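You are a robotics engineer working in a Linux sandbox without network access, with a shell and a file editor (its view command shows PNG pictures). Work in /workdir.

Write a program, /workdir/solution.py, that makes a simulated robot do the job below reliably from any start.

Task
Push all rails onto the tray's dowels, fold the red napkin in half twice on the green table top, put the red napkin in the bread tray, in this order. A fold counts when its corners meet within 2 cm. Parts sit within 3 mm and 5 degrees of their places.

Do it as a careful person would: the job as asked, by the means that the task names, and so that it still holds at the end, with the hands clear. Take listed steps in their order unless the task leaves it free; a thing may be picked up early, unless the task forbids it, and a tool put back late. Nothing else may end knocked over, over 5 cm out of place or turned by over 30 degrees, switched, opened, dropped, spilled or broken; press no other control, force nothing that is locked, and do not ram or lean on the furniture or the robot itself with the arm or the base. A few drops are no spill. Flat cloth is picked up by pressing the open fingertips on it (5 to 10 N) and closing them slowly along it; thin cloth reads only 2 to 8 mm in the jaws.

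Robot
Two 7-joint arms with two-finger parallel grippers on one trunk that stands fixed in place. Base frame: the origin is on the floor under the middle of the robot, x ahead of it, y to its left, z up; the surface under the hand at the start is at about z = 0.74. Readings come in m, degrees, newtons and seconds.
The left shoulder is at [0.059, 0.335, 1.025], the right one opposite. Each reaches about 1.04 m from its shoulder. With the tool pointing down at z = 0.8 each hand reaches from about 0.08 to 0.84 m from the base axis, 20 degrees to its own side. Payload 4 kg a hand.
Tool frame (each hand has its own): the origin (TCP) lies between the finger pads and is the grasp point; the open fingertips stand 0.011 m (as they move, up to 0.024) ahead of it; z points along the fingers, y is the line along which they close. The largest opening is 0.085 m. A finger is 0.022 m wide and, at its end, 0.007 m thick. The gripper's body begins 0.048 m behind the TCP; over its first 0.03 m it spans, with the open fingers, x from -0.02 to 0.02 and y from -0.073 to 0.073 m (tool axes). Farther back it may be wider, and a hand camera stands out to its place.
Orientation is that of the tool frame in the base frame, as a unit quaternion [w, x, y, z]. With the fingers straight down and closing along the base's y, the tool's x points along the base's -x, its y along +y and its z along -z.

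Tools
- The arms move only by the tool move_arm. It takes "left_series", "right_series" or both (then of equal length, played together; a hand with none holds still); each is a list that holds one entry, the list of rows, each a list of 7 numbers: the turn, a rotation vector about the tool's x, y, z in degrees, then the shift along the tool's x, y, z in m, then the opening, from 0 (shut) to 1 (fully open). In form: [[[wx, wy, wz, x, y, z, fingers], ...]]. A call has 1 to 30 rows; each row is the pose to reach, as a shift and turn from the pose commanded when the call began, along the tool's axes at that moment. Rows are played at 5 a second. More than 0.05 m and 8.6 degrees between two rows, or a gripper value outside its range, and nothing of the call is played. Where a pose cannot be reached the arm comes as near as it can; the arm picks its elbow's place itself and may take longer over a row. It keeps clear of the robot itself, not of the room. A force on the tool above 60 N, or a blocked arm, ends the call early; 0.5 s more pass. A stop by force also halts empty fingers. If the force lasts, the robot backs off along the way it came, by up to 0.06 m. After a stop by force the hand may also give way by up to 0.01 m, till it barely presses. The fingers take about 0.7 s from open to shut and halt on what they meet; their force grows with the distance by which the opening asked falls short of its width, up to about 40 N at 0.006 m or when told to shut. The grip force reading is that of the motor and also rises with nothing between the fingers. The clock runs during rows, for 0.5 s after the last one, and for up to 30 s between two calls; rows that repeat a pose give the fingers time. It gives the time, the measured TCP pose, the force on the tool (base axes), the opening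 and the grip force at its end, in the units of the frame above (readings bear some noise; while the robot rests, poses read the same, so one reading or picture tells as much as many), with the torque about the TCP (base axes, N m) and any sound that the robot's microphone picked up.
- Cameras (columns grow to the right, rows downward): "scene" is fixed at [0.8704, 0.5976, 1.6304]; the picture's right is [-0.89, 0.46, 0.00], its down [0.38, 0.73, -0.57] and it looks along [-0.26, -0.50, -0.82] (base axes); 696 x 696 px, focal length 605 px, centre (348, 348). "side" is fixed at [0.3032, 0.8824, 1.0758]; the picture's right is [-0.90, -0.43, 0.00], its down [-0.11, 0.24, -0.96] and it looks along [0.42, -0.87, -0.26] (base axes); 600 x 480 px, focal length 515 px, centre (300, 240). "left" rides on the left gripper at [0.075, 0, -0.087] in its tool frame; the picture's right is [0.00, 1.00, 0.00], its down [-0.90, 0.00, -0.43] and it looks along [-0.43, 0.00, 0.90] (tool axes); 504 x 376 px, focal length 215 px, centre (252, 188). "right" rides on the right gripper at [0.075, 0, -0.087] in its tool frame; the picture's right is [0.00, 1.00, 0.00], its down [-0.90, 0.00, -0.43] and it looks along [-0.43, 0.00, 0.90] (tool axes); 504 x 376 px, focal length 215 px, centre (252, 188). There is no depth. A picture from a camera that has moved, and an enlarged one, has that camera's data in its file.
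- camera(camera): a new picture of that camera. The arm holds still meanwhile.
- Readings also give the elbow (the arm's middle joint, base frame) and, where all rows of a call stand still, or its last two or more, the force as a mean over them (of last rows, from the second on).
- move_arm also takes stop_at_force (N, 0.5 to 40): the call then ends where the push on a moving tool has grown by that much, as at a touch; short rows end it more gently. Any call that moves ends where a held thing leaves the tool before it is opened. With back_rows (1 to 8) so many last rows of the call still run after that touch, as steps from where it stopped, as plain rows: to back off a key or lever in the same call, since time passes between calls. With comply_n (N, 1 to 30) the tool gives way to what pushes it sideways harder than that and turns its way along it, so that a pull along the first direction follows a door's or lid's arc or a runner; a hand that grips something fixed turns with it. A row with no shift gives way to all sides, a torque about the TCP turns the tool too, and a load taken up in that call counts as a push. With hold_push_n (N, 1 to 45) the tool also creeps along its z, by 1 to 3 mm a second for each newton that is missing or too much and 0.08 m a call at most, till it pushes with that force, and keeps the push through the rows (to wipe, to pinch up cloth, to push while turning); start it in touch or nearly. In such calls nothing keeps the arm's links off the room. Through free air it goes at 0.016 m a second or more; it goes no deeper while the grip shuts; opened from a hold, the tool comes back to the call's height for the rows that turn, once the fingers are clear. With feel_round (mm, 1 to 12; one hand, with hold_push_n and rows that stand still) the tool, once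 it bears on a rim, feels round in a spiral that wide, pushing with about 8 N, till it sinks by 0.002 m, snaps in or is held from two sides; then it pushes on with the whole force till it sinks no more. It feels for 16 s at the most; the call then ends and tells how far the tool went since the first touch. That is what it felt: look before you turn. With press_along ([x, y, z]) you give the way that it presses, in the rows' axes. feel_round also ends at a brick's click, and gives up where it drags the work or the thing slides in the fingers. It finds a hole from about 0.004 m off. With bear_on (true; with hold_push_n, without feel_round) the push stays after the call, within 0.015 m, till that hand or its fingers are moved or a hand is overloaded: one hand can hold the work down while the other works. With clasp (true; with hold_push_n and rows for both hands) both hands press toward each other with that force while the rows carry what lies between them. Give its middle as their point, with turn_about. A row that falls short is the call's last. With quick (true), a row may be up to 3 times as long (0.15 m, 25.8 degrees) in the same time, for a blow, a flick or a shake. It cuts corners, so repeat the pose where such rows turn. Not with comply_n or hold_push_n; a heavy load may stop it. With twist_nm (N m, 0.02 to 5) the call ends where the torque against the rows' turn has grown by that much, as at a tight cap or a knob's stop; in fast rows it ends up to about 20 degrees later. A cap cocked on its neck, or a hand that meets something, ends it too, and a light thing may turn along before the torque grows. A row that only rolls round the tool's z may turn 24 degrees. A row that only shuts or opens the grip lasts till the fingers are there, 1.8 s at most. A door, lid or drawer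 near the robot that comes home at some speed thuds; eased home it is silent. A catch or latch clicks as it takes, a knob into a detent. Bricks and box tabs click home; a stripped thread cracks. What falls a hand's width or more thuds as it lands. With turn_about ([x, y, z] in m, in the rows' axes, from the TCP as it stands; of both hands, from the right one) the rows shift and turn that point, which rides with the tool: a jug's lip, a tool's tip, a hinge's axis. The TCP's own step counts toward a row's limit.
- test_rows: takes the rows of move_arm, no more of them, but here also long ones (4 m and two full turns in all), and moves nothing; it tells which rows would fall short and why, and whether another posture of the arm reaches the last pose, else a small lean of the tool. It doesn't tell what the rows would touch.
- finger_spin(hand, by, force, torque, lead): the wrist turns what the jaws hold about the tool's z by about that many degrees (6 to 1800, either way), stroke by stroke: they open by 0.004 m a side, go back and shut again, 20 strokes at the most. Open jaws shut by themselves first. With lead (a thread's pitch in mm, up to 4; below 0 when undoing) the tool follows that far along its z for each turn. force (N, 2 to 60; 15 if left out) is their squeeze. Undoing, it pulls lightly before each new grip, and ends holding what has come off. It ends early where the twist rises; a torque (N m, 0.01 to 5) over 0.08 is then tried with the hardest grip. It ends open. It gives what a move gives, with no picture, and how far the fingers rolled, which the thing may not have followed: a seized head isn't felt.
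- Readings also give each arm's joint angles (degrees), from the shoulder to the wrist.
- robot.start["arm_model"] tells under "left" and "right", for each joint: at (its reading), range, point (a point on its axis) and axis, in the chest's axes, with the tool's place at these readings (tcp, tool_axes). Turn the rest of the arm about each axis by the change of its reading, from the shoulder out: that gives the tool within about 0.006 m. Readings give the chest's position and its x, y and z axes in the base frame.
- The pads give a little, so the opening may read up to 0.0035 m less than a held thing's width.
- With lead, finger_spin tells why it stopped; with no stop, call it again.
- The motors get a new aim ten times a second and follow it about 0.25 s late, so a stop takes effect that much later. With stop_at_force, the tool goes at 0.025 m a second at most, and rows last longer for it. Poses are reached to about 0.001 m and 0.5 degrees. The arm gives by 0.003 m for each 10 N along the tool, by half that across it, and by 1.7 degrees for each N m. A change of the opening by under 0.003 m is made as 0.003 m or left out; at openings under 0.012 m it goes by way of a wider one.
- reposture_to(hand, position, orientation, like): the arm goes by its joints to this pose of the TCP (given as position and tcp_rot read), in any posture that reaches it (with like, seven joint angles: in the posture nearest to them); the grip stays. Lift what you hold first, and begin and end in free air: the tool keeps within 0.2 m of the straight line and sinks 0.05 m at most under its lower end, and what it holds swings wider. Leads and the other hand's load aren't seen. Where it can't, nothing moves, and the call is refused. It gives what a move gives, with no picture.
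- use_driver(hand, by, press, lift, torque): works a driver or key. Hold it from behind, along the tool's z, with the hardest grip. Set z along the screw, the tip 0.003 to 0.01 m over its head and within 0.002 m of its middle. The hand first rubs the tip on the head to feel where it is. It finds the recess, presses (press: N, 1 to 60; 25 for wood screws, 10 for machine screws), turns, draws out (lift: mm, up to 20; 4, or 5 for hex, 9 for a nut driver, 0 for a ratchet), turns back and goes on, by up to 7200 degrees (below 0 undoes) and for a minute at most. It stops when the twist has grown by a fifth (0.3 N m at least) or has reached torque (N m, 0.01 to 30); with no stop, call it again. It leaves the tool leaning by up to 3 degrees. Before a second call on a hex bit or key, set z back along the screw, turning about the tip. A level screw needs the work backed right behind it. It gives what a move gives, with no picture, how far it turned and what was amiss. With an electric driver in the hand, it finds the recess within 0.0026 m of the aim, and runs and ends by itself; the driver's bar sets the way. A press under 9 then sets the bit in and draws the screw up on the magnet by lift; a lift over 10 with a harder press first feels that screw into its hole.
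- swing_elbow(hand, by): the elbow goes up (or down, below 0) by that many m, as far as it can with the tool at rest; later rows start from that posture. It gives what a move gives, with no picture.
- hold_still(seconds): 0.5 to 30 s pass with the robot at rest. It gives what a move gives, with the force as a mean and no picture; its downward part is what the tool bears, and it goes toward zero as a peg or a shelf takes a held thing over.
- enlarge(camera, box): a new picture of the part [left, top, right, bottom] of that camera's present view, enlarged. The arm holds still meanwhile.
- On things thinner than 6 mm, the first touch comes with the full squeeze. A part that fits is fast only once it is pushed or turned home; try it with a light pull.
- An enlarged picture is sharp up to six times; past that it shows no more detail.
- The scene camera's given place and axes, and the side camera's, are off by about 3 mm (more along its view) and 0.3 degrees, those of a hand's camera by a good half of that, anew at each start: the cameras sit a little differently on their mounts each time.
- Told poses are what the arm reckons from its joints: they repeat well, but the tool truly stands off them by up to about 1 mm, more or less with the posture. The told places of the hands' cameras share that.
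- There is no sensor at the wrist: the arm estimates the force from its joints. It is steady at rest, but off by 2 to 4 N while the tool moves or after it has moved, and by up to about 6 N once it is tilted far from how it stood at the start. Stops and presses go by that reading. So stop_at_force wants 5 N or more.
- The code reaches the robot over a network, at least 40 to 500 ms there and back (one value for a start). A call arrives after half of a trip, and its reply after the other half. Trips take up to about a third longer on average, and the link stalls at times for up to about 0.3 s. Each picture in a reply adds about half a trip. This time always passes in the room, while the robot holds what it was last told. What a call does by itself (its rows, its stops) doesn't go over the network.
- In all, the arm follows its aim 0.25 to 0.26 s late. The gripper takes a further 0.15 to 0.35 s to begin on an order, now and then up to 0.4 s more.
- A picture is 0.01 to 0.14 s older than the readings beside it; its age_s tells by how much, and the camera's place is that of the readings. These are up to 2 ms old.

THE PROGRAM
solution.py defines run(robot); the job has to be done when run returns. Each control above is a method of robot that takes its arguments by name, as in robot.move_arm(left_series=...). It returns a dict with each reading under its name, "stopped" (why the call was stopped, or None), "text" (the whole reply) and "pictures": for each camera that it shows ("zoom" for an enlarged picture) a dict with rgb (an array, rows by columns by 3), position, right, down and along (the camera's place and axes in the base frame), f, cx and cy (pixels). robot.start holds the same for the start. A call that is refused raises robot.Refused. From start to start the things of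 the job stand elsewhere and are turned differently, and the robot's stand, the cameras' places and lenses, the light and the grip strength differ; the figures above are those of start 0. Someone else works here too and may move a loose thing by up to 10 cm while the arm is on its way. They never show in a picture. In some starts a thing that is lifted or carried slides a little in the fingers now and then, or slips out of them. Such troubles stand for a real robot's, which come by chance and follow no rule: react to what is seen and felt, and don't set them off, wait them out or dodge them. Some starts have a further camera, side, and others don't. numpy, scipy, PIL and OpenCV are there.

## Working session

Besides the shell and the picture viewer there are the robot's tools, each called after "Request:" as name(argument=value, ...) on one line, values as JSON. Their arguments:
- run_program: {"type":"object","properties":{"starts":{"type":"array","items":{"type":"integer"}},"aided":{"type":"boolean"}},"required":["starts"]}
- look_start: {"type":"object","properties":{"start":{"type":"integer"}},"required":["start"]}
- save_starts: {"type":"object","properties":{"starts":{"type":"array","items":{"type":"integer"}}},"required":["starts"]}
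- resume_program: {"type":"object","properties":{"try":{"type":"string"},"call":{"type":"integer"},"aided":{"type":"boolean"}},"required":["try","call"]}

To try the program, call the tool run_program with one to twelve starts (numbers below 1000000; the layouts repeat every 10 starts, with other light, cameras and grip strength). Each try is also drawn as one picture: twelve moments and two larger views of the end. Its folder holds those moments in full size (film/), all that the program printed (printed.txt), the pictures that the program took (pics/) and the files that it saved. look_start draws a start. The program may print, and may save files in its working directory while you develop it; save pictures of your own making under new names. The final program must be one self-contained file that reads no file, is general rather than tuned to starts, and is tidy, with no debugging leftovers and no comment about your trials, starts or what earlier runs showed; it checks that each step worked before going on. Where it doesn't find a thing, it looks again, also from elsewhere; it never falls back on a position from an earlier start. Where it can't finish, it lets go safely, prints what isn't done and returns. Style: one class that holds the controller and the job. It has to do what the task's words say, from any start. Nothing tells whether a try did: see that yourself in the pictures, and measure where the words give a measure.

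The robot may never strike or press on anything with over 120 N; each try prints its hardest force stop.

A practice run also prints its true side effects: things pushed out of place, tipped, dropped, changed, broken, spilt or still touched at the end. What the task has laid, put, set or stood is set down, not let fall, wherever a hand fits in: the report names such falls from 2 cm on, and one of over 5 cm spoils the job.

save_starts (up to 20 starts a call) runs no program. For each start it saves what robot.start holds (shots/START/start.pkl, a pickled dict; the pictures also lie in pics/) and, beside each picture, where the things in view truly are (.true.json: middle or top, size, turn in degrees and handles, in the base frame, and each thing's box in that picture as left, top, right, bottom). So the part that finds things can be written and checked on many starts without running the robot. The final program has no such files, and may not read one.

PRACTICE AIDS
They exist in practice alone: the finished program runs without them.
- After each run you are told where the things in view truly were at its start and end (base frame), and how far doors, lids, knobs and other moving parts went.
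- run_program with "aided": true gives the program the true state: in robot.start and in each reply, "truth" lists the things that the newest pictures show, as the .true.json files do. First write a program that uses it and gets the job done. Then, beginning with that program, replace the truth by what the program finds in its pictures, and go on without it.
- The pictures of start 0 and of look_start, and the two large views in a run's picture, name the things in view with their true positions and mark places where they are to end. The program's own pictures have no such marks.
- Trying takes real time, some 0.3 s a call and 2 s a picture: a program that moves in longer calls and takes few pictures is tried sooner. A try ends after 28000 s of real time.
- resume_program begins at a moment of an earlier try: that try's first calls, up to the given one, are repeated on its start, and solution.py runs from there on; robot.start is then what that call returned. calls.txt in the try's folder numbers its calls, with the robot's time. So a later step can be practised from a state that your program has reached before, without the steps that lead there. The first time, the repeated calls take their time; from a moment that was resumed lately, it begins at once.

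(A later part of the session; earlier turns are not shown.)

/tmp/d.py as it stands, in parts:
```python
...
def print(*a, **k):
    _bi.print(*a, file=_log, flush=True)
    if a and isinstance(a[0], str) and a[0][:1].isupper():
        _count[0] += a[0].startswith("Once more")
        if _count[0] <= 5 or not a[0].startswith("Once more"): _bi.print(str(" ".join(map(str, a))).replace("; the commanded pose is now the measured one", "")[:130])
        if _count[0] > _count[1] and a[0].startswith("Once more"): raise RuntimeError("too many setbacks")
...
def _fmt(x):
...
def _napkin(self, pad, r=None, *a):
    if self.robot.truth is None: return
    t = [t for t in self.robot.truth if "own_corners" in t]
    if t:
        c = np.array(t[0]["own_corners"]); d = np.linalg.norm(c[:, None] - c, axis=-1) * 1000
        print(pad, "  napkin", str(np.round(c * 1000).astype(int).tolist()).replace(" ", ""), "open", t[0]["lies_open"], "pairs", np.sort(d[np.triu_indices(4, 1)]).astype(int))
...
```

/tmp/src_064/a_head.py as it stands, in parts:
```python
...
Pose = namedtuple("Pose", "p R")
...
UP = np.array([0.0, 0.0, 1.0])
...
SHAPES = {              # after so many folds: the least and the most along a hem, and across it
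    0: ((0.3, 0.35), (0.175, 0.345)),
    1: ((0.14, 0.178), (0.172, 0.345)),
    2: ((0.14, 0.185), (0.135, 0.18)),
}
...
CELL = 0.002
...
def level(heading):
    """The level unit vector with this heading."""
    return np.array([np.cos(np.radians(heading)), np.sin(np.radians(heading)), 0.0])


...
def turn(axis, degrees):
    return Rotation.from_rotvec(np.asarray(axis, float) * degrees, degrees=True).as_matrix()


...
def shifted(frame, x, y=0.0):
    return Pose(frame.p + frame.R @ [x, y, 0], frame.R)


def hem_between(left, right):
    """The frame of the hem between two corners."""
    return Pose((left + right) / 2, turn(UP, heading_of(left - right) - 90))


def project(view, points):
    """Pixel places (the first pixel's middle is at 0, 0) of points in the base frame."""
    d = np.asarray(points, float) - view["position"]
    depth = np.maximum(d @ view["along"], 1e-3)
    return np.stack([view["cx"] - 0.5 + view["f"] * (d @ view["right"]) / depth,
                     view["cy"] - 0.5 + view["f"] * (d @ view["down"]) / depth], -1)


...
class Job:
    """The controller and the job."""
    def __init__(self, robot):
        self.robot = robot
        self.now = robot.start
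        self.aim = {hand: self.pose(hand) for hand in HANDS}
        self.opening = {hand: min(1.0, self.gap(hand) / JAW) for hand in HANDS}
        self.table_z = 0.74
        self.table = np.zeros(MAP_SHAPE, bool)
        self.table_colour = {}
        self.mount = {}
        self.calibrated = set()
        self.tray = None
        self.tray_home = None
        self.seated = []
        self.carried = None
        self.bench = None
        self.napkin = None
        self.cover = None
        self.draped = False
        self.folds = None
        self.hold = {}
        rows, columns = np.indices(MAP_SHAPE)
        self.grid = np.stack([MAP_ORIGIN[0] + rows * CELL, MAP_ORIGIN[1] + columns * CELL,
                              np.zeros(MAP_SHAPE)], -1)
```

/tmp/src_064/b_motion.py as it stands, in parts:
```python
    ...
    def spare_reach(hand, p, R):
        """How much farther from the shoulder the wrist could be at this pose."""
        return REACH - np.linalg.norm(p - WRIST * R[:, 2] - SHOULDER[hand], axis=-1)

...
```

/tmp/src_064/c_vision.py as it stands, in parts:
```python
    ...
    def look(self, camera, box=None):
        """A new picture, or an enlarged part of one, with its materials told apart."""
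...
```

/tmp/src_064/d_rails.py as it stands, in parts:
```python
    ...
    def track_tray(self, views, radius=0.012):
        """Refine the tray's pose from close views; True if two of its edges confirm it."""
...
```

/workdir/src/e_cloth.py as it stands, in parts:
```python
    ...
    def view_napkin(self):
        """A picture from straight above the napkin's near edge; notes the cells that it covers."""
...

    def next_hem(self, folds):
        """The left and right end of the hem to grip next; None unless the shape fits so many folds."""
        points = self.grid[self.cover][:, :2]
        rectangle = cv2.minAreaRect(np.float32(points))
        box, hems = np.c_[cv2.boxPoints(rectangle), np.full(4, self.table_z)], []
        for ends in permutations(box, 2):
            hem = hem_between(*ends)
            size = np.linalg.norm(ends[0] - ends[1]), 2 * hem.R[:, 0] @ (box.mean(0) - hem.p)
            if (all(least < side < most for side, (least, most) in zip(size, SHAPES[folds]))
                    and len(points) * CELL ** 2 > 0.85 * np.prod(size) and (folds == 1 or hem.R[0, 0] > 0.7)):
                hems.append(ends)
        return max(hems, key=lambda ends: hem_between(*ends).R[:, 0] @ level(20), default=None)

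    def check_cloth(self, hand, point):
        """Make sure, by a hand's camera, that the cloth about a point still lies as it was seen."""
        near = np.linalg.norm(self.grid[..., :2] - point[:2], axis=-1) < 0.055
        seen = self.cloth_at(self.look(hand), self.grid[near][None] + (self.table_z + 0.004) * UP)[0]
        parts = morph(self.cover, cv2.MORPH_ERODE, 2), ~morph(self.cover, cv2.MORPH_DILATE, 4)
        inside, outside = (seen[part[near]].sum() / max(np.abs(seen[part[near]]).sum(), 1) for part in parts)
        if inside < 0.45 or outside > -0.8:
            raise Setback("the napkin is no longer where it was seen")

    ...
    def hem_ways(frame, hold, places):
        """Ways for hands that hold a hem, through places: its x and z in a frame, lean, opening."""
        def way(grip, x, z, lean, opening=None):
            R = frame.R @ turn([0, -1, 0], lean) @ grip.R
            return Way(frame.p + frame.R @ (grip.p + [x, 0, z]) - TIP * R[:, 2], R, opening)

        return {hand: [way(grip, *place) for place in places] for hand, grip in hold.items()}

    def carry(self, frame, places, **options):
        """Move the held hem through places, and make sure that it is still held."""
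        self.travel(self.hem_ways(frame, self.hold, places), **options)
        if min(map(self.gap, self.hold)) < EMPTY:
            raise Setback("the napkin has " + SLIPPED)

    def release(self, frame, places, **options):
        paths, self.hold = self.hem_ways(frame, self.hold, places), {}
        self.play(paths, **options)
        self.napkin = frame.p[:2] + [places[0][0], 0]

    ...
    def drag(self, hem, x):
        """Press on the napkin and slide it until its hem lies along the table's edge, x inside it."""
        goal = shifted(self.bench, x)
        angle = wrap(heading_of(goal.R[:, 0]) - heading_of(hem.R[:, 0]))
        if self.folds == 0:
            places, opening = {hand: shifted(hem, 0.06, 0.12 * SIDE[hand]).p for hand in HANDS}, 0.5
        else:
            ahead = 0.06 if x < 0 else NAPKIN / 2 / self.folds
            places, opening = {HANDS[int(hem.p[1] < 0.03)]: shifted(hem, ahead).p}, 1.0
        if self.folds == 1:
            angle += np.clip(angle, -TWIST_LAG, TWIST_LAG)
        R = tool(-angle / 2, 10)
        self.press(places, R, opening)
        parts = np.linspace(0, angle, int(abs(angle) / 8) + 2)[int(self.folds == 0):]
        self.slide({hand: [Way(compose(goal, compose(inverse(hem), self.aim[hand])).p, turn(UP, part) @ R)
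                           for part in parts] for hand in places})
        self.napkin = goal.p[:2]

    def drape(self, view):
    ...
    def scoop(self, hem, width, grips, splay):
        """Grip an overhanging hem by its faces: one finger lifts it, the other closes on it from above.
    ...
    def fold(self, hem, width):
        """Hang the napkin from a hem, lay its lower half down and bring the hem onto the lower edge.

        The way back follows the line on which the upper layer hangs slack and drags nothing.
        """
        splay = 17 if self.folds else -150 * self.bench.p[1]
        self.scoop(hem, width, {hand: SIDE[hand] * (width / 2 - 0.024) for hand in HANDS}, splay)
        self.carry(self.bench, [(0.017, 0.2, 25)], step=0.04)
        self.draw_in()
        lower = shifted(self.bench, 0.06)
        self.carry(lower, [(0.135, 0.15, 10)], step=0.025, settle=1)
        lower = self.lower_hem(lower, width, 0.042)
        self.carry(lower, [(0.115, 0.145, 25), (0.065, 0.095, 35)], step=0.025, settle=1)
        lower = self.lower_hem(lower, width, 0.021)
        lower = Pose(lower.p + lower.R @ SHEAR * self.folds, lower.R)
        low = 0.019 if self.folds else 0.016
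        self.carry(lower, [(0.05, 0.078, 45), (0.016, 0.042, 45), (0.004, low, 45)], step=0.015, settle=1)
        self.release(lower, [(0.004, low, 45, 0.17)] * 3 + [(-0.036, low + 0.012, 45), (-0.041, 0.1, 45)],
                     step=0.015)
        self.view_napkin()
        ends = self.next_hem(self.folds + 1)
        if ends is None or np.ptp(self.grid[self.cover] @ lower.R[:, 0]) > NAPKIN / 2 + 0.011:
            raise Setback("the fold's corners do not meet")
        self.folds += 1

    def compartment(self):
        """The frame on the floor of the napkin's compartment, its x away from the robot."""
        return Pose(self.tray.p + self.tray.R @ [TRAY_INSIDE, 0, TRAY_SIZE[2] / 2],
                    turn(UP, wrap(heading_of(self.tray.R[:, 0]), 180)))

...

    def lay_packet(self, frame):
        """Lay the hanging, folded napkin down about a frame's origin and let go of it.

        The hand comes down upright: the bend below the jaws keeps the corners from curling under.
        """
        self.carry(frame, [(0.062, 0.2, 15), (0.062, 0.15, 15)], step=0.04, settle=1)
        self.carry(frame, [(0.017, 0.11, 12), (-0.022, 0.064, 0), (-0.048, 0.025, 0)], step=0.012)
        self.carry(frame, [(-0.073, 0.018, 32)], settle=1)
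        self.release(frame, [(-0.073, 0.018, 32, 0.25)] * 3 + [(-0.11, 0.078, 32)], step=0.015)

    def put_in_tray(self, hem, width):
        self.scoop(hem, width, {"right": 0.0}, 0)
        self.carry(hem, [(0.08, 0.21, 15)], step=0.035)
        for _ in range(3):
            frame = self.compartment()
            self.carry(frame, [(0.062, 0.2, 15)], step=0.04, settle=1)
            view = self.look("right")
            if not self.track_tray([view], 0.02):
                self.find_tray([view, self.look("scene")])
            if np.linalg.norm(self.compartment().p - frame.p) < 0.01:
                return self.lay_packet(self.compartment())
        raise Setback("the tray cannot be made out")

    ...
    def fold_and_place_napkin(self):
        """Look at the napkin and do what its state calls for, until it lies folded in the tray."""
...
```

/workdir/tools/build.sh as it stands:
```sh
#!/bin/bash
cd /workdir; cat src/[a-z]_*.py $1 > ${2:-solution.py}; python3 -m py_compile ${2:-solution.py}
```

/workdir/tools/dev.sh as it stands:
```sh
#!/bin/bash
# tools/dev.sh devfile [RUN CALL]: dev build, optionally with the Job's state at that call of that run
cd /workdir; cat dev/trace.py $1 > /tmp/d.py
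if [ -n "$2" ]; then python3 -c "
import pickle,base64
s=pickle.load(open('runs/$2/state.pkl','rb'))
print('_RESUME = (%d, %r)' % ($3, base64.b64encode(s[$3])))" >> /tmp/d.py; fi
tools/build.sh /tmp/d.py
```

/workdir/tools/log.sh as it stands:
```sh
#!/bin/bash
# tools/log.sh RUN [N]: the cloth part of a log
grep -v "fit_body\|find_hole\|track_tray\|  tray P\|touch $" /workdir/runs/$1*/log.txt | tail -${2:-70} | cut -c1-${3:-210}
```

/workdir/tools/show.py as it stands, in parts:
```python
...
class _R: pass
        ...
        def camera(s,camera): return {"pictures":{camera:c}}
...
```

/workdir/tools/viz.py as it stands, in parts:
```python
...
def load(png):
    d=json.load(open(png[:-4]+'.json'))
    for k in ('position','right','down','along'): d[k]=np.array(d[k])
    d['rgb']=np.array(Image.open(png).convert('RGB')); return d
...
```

View /tmp/m.png

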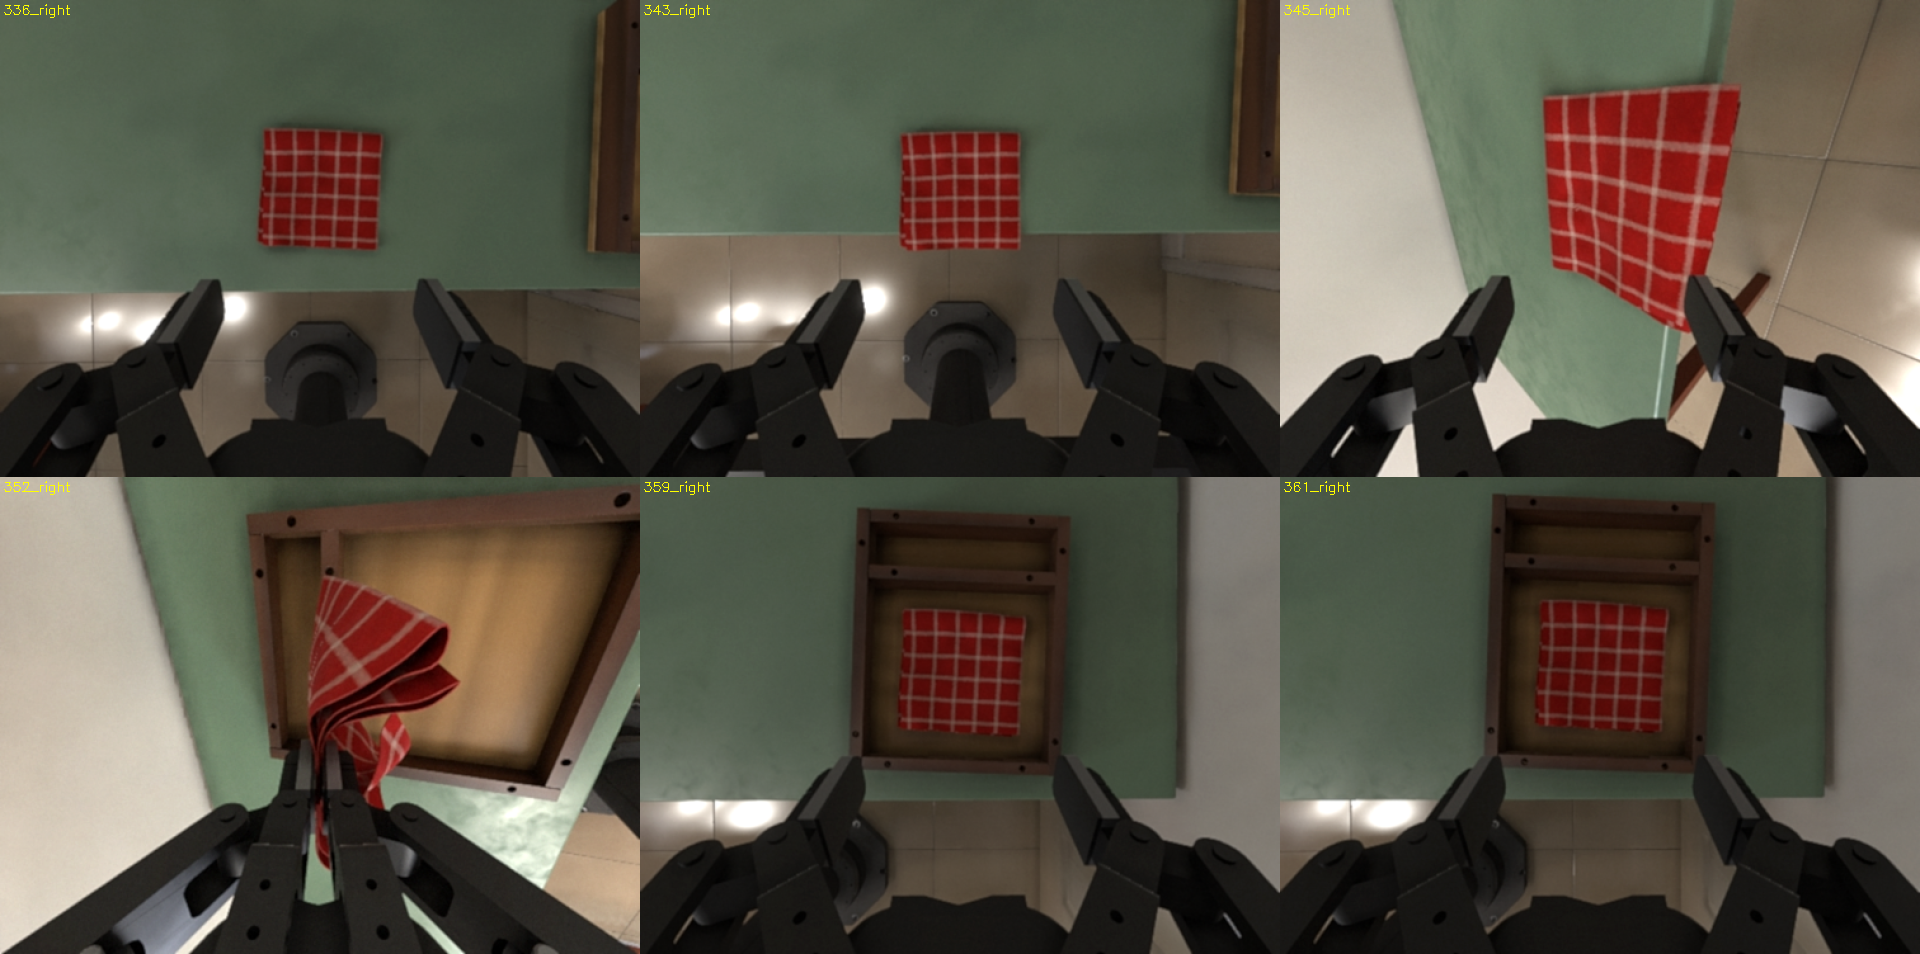

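```bash
cd /workdir; for r in 052_start40 053* 054* 055*; do for d in runs/$r; do echo $d $(grep -h 'self.scoop(hem, width, {"right"' $d/solution.py | head -1); done; done | head; for d in runs/05[89]_start58 runs/06[0-3]_start58; do echo $d; grep -h "^_Y\|^_PATH" $d/solution.py; grep "napkin \[" $d/log.txt | tail -1; done; cat tools/ends.py; python3 tools/ends.py $(cd runs; ls -d 052*)
```

```text
runs/052_start40 self.scoop(hem, width, {"right": 0.02}, 0)
runs/053_start41 self.scoop(hem, width, {"right": 0.02}, 0)
runs/054_start41 self.scoop(hem, width, {"right": 0.02}, 0)
runs/055_start41 self.scoop(hem, width, {"right": 0.02}, 0)
runs/058_start58
_Y = 0.0
   napkin [[613,-406,753],[611,-381,755],[610,-380,754],[614,-379,753]] open 0.26 pairs [ 1  4  4 25 26 27]
runs/059_start58
_Y = 0.0
   napkin [[610,-542,755],[581,-490,753],[579,-498,753],[606,-540,753]] open 0.24 pairs [ 4  8 49 53 55 59]
runs/060_start58
_Y = 0.013
   napkin [[604,-387,753],[602,-386,757],[600,-386,757],[601,-387,755]] open 0.24 pairs [2 2 2 3 4 5]
runs/061_start58
_Y = 0.0
_PATH = [(0.062, 0.15, 15), (0.017, 0.11, 12), (-0.022, 0.064, 0), (-0.048, 0.025, 0), (-0.073, 0.018, 32)]
   napkin [[607,-384,753],[604,-384,757],[601,-384,756],[605,-384,754]] open 0.26 pairs [2 3 3 4 5 6]
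runs/062_start58
_Y = 0.02
_PATH = [(0.062, 0.15, 15), (0.017, 0.11, 12), (-0.022, 0.064, 0), (-0.048, 0.025, 0), (-0.073, 0.018, 32)]
   napkin [[601,-387,753],[601,-385,757],[598,-385,756],[600,-386,755]] open 0.23 pairs [2 2 2 3 4 4]
runs/063_start58
_Y = -0.009
_PATH = [(0.062, 0.15, 15), (0.017, 0.11, 12), (-0.022, 0.064, 0), (-0.048, 0.025, 0), (-0.073, 0.018, 32)]
   napkin [[607,-385,753],[604,-384,756],[600,-385,756],[606,-384,754]] open 0.26 pairs [1 2 4 4 6 7]
"""tools/ends.py RUN...: the last large view of each run, cropped"""
import sys,glob; sys.path.insert(0,'/workdir/tools')
from PIL import Image, ImageDraw
import numpy as np
runs=sorted(sum((glob.glob(f'/workdir/runs/{a}*') for a in sys.argv[1:]),[]))
ims=[]
for r in runs:
    p=sorted(glob.glob(r+'/pics/*right*.png'))[-1]
    im=Image.open(p).convert('RGB').crop((152,10,352,240)).resize((360,414),Image.LANCZOS)
    a=np.asarray(im).astype(float); a=np.clip(a*min(3,110/a.mean()),0,255); im=Image.fromarray(a.astype('uint8'))
    ImageDraw.Draw(im).text((4,4),r.split('/')[-1],fill=(255,255,0)); ims.append(im)
W=min(5,len(ims)); S=Image.new('RGB',(360*W,414*((len(ims)+W-1)//W)))
for i,im in enumerate(ims): S.paste(im,(360*(i%W),414*(i//W)))
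S.save('/tmp/m.png')
```

View /tmp/m.png

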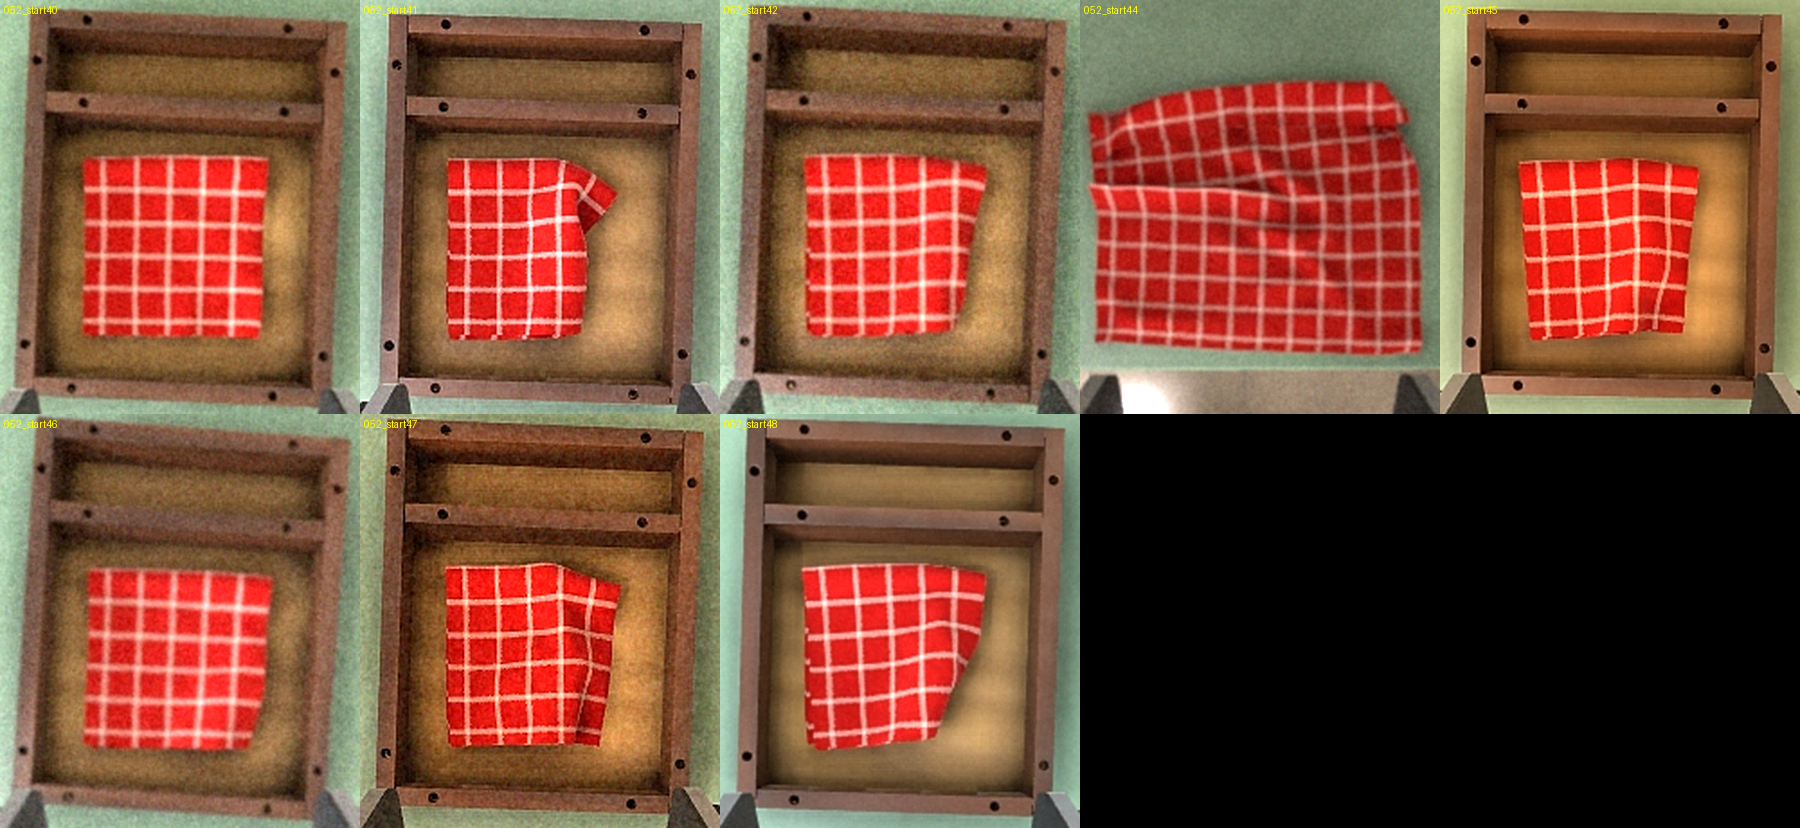

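```bash
cd /workdir && cat > dev/k2.py <<'EOF'
_carry = Job.carry
_SEE = []
def _carry2(self, frame, places, **k):
    _carry(self, frame, places, **k)
    if _SEE: _zoom(self)
Job.carry = _carry2
_cam = {}
def _zoom(self):
    for name, h in (("side", 50), ("scene", 55)):
        if name not in _cam: _cam[name] = self.robot.camera(camera=name)["pictures"][name]
        cam = _cam[name]
        v = {k: np.asarray(cam[k], float) for k in ("position", "right", "down", "along")}; v.update(f=cam["f"], cx=cam["cx"], cy=cam["cy"])
        u = project(v, self.compartment().p + [0, 0, 0.08])
        self.robot.enlarge(camera=name, box=[int(u[0] - h), int(u[1] - h), int(u[0] + h), int(u[1] + h)])
    _napkin(self, "   zoom")
_PATH = [(0.062, 0.15, 15), (0.017, 0.11, 12), (-0.022, 0.064, 10), (-0.048, 0.03, 20), (-0.073, 0.018, 32)]
def _turn(self):
    view = self.view_napkin()
    hem = hem_between(*self.next_hem(2))
    self.drag(Pose(shifted(hem, 0.163).p, hem.R @ turn(UP, 180)), 0.05)
    self.view_napkin()
    self.drag(hem_between(*self.next_hem(2)), -0.02)
def _lay(self):
    self.view_napkin()
    hem = shifted(hem_between(*self.next_hem(2)), 0.0015)
    print("hem", _fmt(hem))
    self.scoop(hem, 0.16, {"right": 0.0}, 0)
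    self.carry(hem, [(0.08, 0.21, 15)], step=0.035)
    frame = self.compartment()
    self.carry(frame, [(0.062, 0.2, 15)], step=0.04, settle=1)
    view = self.look("right"); self.track_tray([view], 0.02)
    frame = self.compartment(); _SEE.append(1)
    for place in _PATH:
        self.carry(frame, [place], step=0.02)
    self.release(frame, [(*_PATH[-1], 0.25)] * 3 + [(-0.11, 0.078, 32)], step=0.015)
    _zoom(self)
    self.view_napkin()
def _main(job):
    _turn(job); _lay(job)
EOF
cat > tools/zooms2.py <<'EOF'
"""tools/zooms2.py RUN: side (top row) and scene zooms of the lay-down, and the last hand pictures"""
import sys,glob,cv2,numpy as np
d=glob.glob(f'/workdir/runs/{sys.argv[1]}*')[0]; n=int(sys.argv[2]) if len(sys.argv)>2 else 6
def g(f,s): i=cv2.resize(cv2.imread(f),s); return np.clip(i*(170/max(np.percentile(i,90),1)),0,255).astype(np.uint8)
fs=sorted(glob.glob(d+'/pics/*zoom*.png'))[-2*n:]; w=1920//n
rows=[np.hstack([g(f,(w,w)) for f in fs[k::2]]) for k in (0,1)]
fs=sorted(glob.glob(d+'/pics/*right*.png'))[-4:]
r=np.hstack([g(f,(480,358)) for f in fs]); rows.append(cv2.resize(r,(rows[0].shape[1],358)))
cv2.imwrite('/tmp/m.png',np.vstack(rows))
EOF
tools/dev.sh dev/k2.py 064_start64 290; python3 - <<'EOF'
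import sys; sys.path.insert(0,'/workdir/tools')
import pickle,zlib
s=pickle.load(open('/workdir/runs/064_start64/state.pkl','rb'))
for c in (290,291,292): print(c, pickle.loads(zlib.decompress(s[c]))['folds'])
EOF
```

```text
290 2
291 2
292 2
```

Request:
resume_program(try="064_start64", call=290, aided=true)

```text
start 64: the program ran to its end; ended at 659 s after 46 calls; force stops 0; side effects: none; picture: runs/065_start64/film.png
truly, at the start (base frame, m): short tray rail middle [0.707, -0.051, 0.755], turned -1.0 degrees; short tray rail middle [0.811, 0.026, 0.755], turned 6.0 degrees; short tray rail middle [0.693, 0.123, 0.755], turned -167.0 degrees; long tray rail middle [0.71, 0.189, 0.755], turned 0.0 degrees; long tray rail middle [0.777, 0.321, 0.755], turned 2.0 degrees; red napkin middle [0.634, -0.218, 0.755], its own corners [[0.674, -0.182, 0.741], [0.724, -0.252, 0.76], [0.641, -0.31, 0.741], [0.537, -0.122, 0.742]], 36% lying open; green table top top [0.77, -0.18, 0.74], turned -90.0 degrees; bread tray inside top [0.675, -0.515, 0.752], turned -90.0 degrees
truly, at the end (base frame, m): short tray rail middle [0.868, -0.527, 0.767], turned -92.0 degrees; short tray rail middle [0.557, -0.514, 0.767], turned -92.0 degrees; short tray rail middle [0.798, -0.524, 0.767], turned 87.0 degrees; long tray rail middle [0.708, -0.646, 0.767], turned -2.0 degrees; long tray rail middle [0.718, -0.394, 0.767], turned -2.0 degrees; red napkin middle [0.676, -0.523, 0.765], its own corners [[0.712, -0.56, 0.753], [0.752, -0.575, 0.753], [0.751, -0.578, 0.753], [0.69, -0.567, 0.758]], 22% lying open; green table top top [0.77, -0.18, 0.74], turned -90.0 degrees; bread tray inside top [0.677, -0.519, 0.752], turned -92.0 degrees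; bread tray middle [0.713, -0.521, 0.758], turned -92.0 degrees
END call 336 t 658.6
```

```bash
cd /workdir && tools/log.sh 065_start64 60 200; python3 tools/zooms2.py 065_start64
```

```text
< view_napkin = view [call 292 cpu 0.1]
   sides [0.1625 0.1648] fill 0.98 folds 2
   napkin [[571,83,741],[568,75,746],[567,77,746],[573,85,741]] open 0.27 pairs [ 2  2  8  9 11 12]
> drag (P([ 0.7272 -0.0072  0.74  ]|[176.6   0.    0. ]), 0.0500)  [call 292 t=580]
< view_napkin = view [call 299 cpu 0.1]
   sides [0.164  0.1651] fill 0.96 folds 2
   napkin [[712,-79,741],[714,-72,745],[714,-74,746],[711,-81,741]] open 0.26 pairs [ 2  2  7  8  9 10]
> drag (P([ 0.5501 -0.0024  0.74  ]|[2.6 0.  0. ]), -0.0200)  [call 299 t=605]
< view_napkin = view [call 305 cpu 0.1]
   sides [0.162 0.164] fill 0.98 folds 2
   napkin [[638,-85,741],[641,-77,745],[641,-79,746],[637,-86,741]] open 0.26 pairs [ 1  2  8  9  9 10]
hem P([ 0.4835 -0.      0.74  ]|[0. 0. 0.])
> scoop (P([ 0.4835 -0.      0.74  ]|[0. 0. 0.]), 0.1600, {right: 0.0000}, 0)  [call 305 t=616]
   gaps [0.0848, 0.0028] {right: P([ 0.0191 -0.0001  0.    ]|[ -90.2    0.  -180. ])}
   zoom   napkin [[734,-559,755],[751,-558,758],[751,-566,762],[723,-564,757]] open 0.07 pairs [ 8 12 17 19 28 28]
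   zoom   napkin [[733,-559,753],[758,-543,752],[758,-561,753],[715,-563,755]] open 0.14 pairs [18 18 25 29 43 47]
   zoom   napkin [[732,-557,753],[766,-546,753],[758,-562,752],[718,-566,758]] open 0.19 pairs [17 17 26 35 40 52]
   zoom   napkin [[727,-560,753],[768,-560,753],[763,-566,753],[713,-567,758]] open 0.21 pairs [ 7 16 36 41 50 55]
   zoom   napkin [[712,-560,752],[752,-575,753],[751,-578,753],[690,-567,758]] open 0.21 pairs [ 3 23 42 42 62 62]
   zoom   napkin [[712,-560,753],[752,-575,753],[751,-578,753],[690,-567,758]] open 0.22 pairs [ 3 23 42 42 62 62]
< view_napkin = view [call 336 cpu 0.1]
   sides [0.1532 0.1665] fill 0.93 folds 2
   napkin [[712,-560,753],[752,-575,753],[751,-578,753],[690,-567,758]] open 0.22 pairs [ 3 23 42 42 62 62]
END call 336 t 658.6
```

View /tmp/m.png

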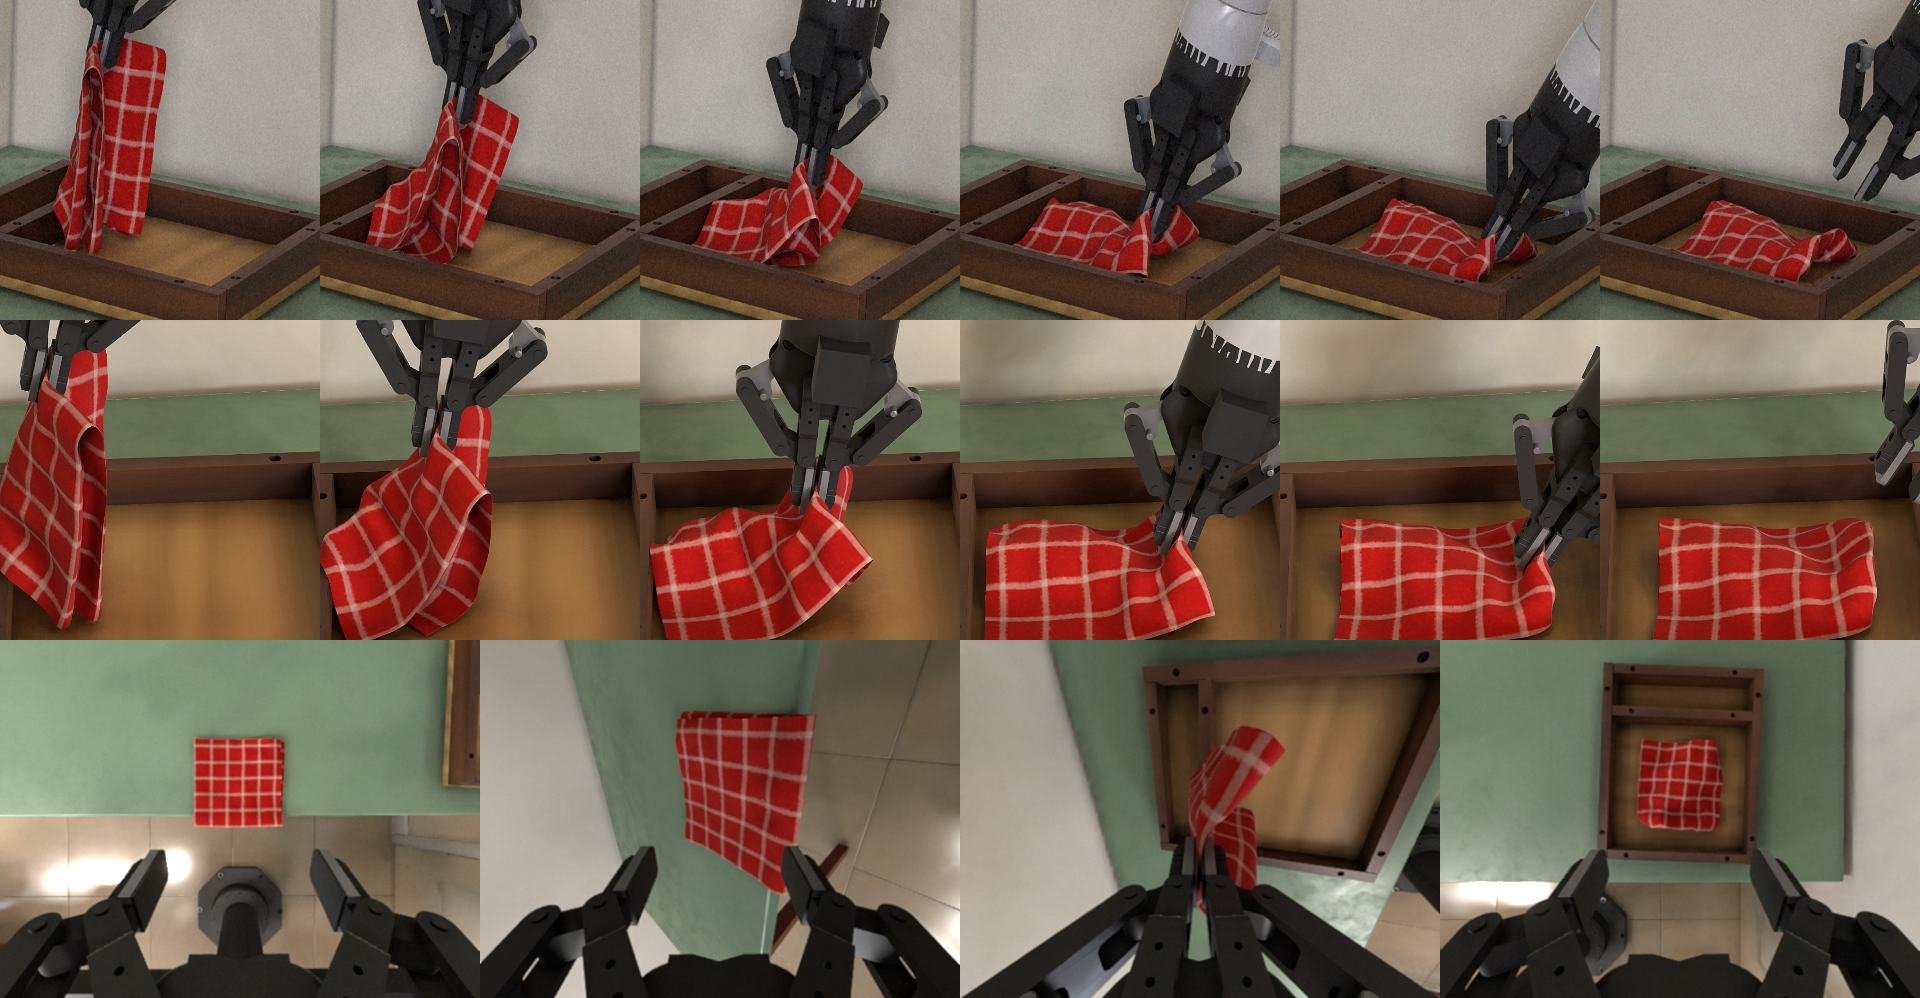

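```bash
cd /workdir
python3 - <<'EOF'
import re
s=open('/workdir/dev/k2.py').read()
s=s.replace('_PATH = [(0.062, 0.15, 15), (0.017, 0.11, 12), (-0.022, 0.064, 10), (-0.048, 0.03, 20), (-0.073, 0.018, 32)]',
'_PATH = [(0.25, 0.15, 40), (0.16, 0.115, 40), (0.05, 0.085, 38), (-0.03, 0.055, 35), (-0.073, 0.018, 32)]')
s=s.replace("frame = self.compartment(); _SEE.append(1)","frame = self.compartment(); self.carry(frame, [(0.25, 0.205, 40)], step=0.03, settle=1); _SEE.append(1)")
s=s.replace("_turn(job); _lay(job)","_lay(job)")
s=s.replace('(("side", 50), ("scene", 55))','(("side", 65), ("scene", 75))').replace("+ [0, 0, 0.08])","+ [0.06, 0, 0.06])")
open('/workdir/dev/k2.py','w').write(s)
EOF
sed -n 300,307p runs/065_start64/calls.txt; tools/dev.sh dev/k2.py 065_start64 303
```

```text
300 607.9 s move_arm
301 610.4 s move_arm
302 612.8 s move_arm
303 614.2 s move_arm
304 616.4 s move_arm
305 616.8 s camera
306 621.1 s move_arm
307 621.4 s camera
```

Request:
resume_program(try="065_start64", call=303, aided=true)

```text
start 64: the program ran to its end; ended at 665 s after 34 calls; force stops 0; side effects: none; picture: runs/066_start64/film.png
truly, at the start (base frame, m): short tray rail middle [0.707, -0.051, 0.755], turned -1.0 degrees; short tray rail middle [0.811, 0.026, 0.755], turned 6.0 degrees; short tray rail middle [0.693, 0.123, 0.755], turned -167.0 degrees; long tray rail middle [0.71, 0.189, 0.755], turned 0.0 degrees; long tray rail middle [0.777, 0.321, 0.755], turned 2.0 degrees; red napkin middle [0.634, -0.218, 0.755], its own corners [[0.674, -0.182, 0.741], [0.724, -0.252, 0.76], [0.641, -0.31, 0.741], [0.537, -0.122, 0.742]], 36% lying open; green table top top [0.77, -0.18, 0.74], turned -90.0 degrees; bread tray inside top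 [0.675, -0.515, 0.752], turned -90.0 degrees
truly, at the end (base frame, m): short tray rail middle [0.868, -0.527, 0.767], turned -92.0 degrees; short tray rail middle [0.557, -0.514, 0.767], turned -92.0 degrees; short tray rail middle [0.798, -0.524, 0.767], turned 87.0 degrees; long tray rail middle [0.708, -0.646, 0.767], turned -2.0 degrees; long tray rail middle [0.718, -0.394, 0.767], turned -2.0 degrees; red napkin middle [0.679, -0.517, 0.755], its own corners [[0.759, -0.596, 0.753], [0.759, -0.593, 0.755], [0.755, -0.597, 0.755], [0.758, -0.593, 0.753]], 25% lying open; green table top top [0.77, -0.18, 0.74], turned -90.0 degrees; bread tray inside top [0.677, -0.519, 0.752], turned -92.0 degrees; bread tray middle [0.713, -0.521, 0.758], turned -92.0 degrees
END call 337 t 664.5
```

```bash
cd /workdir && tools/log.sh 066_start64 14 200; python3 tools/zooms2.py 066_start64
```

```text
   napkin [[638,-85,741],[641,-77,745],[641,-79,746],[637,-86,741]] open 0.26 pairs [ 1  2  8  9  9 10]
hem P([ 0.4816 -0.0012  0.74  ]|[0.9 0.  0. ])
> scoop (P([ 0.4816 -0.0012  0.74  ]|[0.9 0.  0. ]), 0.1600, {right: 0.0000}, 0)  [call 305 t=616]
   gaps [0.0848, 0.0028] {right: P([ 0.021  -0.0004  0.    ]|[ -91.1    0.  -180. ])}
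   zoom   napkin [[936,-556,752],[953,-568,757],[949,-574,763],[930,-557,750]] open 0.08 pairs [ 6  9 21 24 26 28]
   zoom   napkin [[898,-578,741],[905,-568,741],[904,-578,741],[900,-566,740]] open 0.12 pairs [ 5  6 10 12 12 12]
   zoom   napkin [[855,-601,753],[856,-598,754],[852,-603,754],[854,-596,752]] open 0.2 pairs [3 3 3 5 6 7]
   zoom   napkin [[782,-597,753],[783,-594,755],[780,-598,754],[781,-594,753]] open 0.21 pairs [2 2 3 3 4 5]
   zoom   napkin [[758,-596,753],[759,-593,755],[755,-597,755],[758,-593,753]] open 0.24 pairs [2 3 3 3 5 5]
   zoom   napkin [[759,-596,753],[759,-593,755],[755,-597,755],[758,-593,753]] open 0.25 pairs [2 3 3 4 5 5]
< view_napkin = view [call 337 cpu 0.1]
   sides [0.166 0.168] fill 0.99 folds 2
   napkin [[759,-596,753],[759,-593,755],[755,-597,755],[758,-593,753]] open 0.25 pairs [2 3 3 4 5 5]
END call 337 t 664.5
```

View /tmp/m.png

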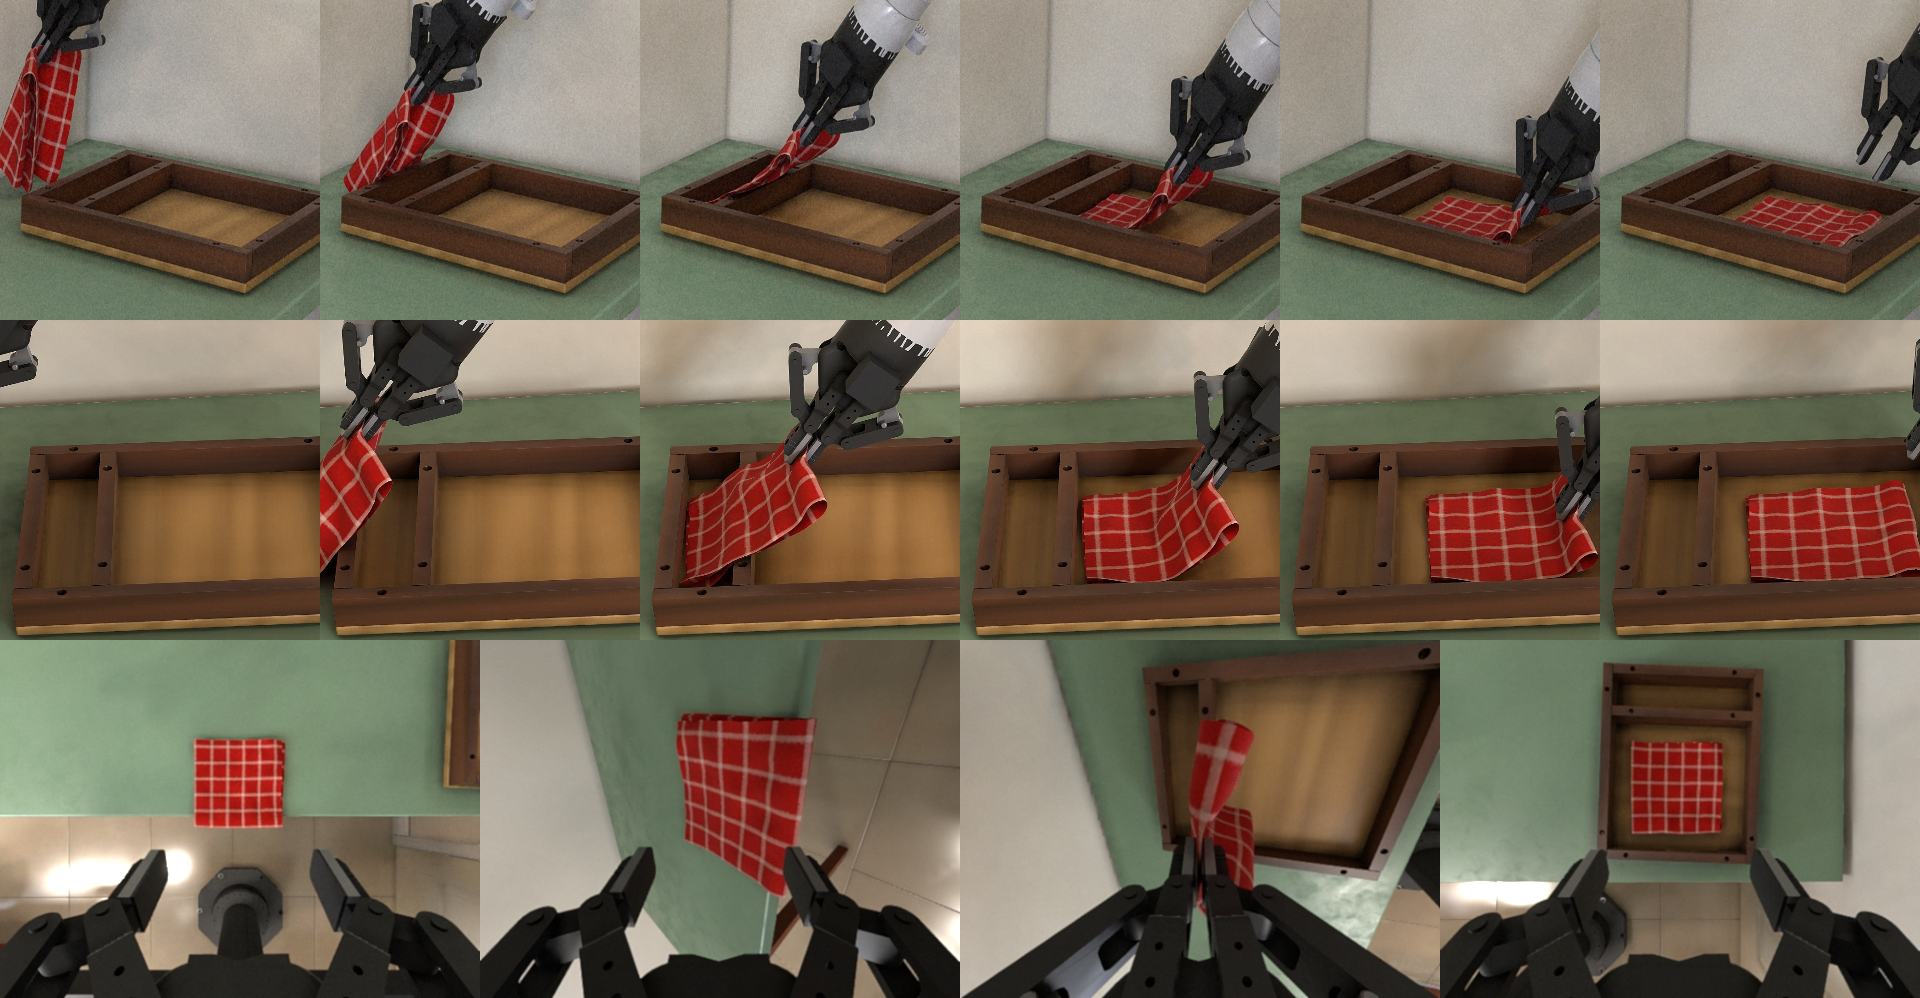

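```bash
cd /workdir
python3 - <<'EOF'
p='/workdir/src/e_cloth.py'; s=open(p).read()
old=s[s.index('    def next_hem(self, folds):'):s.index('    def check_cloth(')]
new='''    def next_hem(self, folds):
        """The left and right end of the hem to grip next; None unless the shape fits so many folds.

        Of the napkin folded twice that is its last crease, which holds all layers together.
        """
        points = self.grid[self.cover][:, :2]
        box = np.c_[cv2.boxPoints(cv2.minAreaRect(np.float32(points))), np.full(4, self.table_z)]
        facing, hems = level(200 if folds == 2 and self.crease_far else 20), []
        for ends in permutations(box, 2):
            hem = hem_between(*ends)
            size = np.linalg.norm(ends[0] - ends[1]), 2 * hem.R[:, 0] @ (box.mean(0) - hem.p)
            if (all(least < side < most for side, (least, most) in zip(size, SHAPES[folds]))
                    and len(points) * CELL ** 2 > 0.85 * np.prod(size) and (folds or hem.R[0, 0] > 0.7)):
                hems.append(ends)
        return max(hems, key=lambda ends: hem_between(*ends).R[:, 0] @ facing, default=None)

'''
s=s.replace(old,new)
s=s.replace('''                           for part in parts] for hand in places})
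        self.napkin = goal.p[:2]
''','''                           for part in parts] for hand in places})
        self.napkin, self.crease_far = goal.p[:2], False
''')
s=s.replace('''        self.folds += 1

''','''        self.folds, self.crease_far = self.folds + 1, True

''')
old=s[s.index('    def lay_packet(self, frame):'):s.index('    def put_in_tray(')]
new='''    def lay_packet(self, frame):
        """Lay the folded napkin, which hangs from its crease, down about a frame's origin.

        It is drawn in from beyond, over the tray's rails, which smooth its loose layers.
        """
        def within_reach(x):
            way, = self.hem_ways(frame, self.hold, [(x, 0.205, 45)])["right"]
            return self.spare_reach("right", way.p, way.R) > 0

        x = next(filter(within_reach, np.arange(0.25, 0.12, -0.02)), 0.12)
        self.carry(frame, [(x, 0.205, 45)], step=0.03, settle=1)
        self.carry(frame, [(x, 0.152, 42), (x - 0.09, 0.12, 40), (0.4 * x - 0.05, 0.085, 38),
                           (-0.03, 0.055, 35), (-0.073, 0.018, 32)], step=0.018, settle=1)
        self.release(frame, [(-0.073, 0.018, 32, 0.25)] * 3 + [(-0.11, 0.078, 32)], step=0.015)

'''
s=s.replace(old,new)
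open(p,'w').write(s)
p='/workdir/src/a_head.py'; s=open(p).read()
s=s.replace("        self.folds = None\n","        self.folds = None\n        self.crease_far = False\n")
open(p,'w').write(s)
EOF
cat > dev/k3.py <<'EOF'
_scoop = Job.scoop
def _scoop2(self, hem, width, grips, splay):
    return _scoop(self, hem, width, {"right": _Y}, splay)
Job.scoop = _scoop2
_Y = 0.014
def _main(job):
    job.fold_and_place_napkin()
EOF
tools/dev.sh dev/k3.py 065_start64 303
```

```text
(no output)
```

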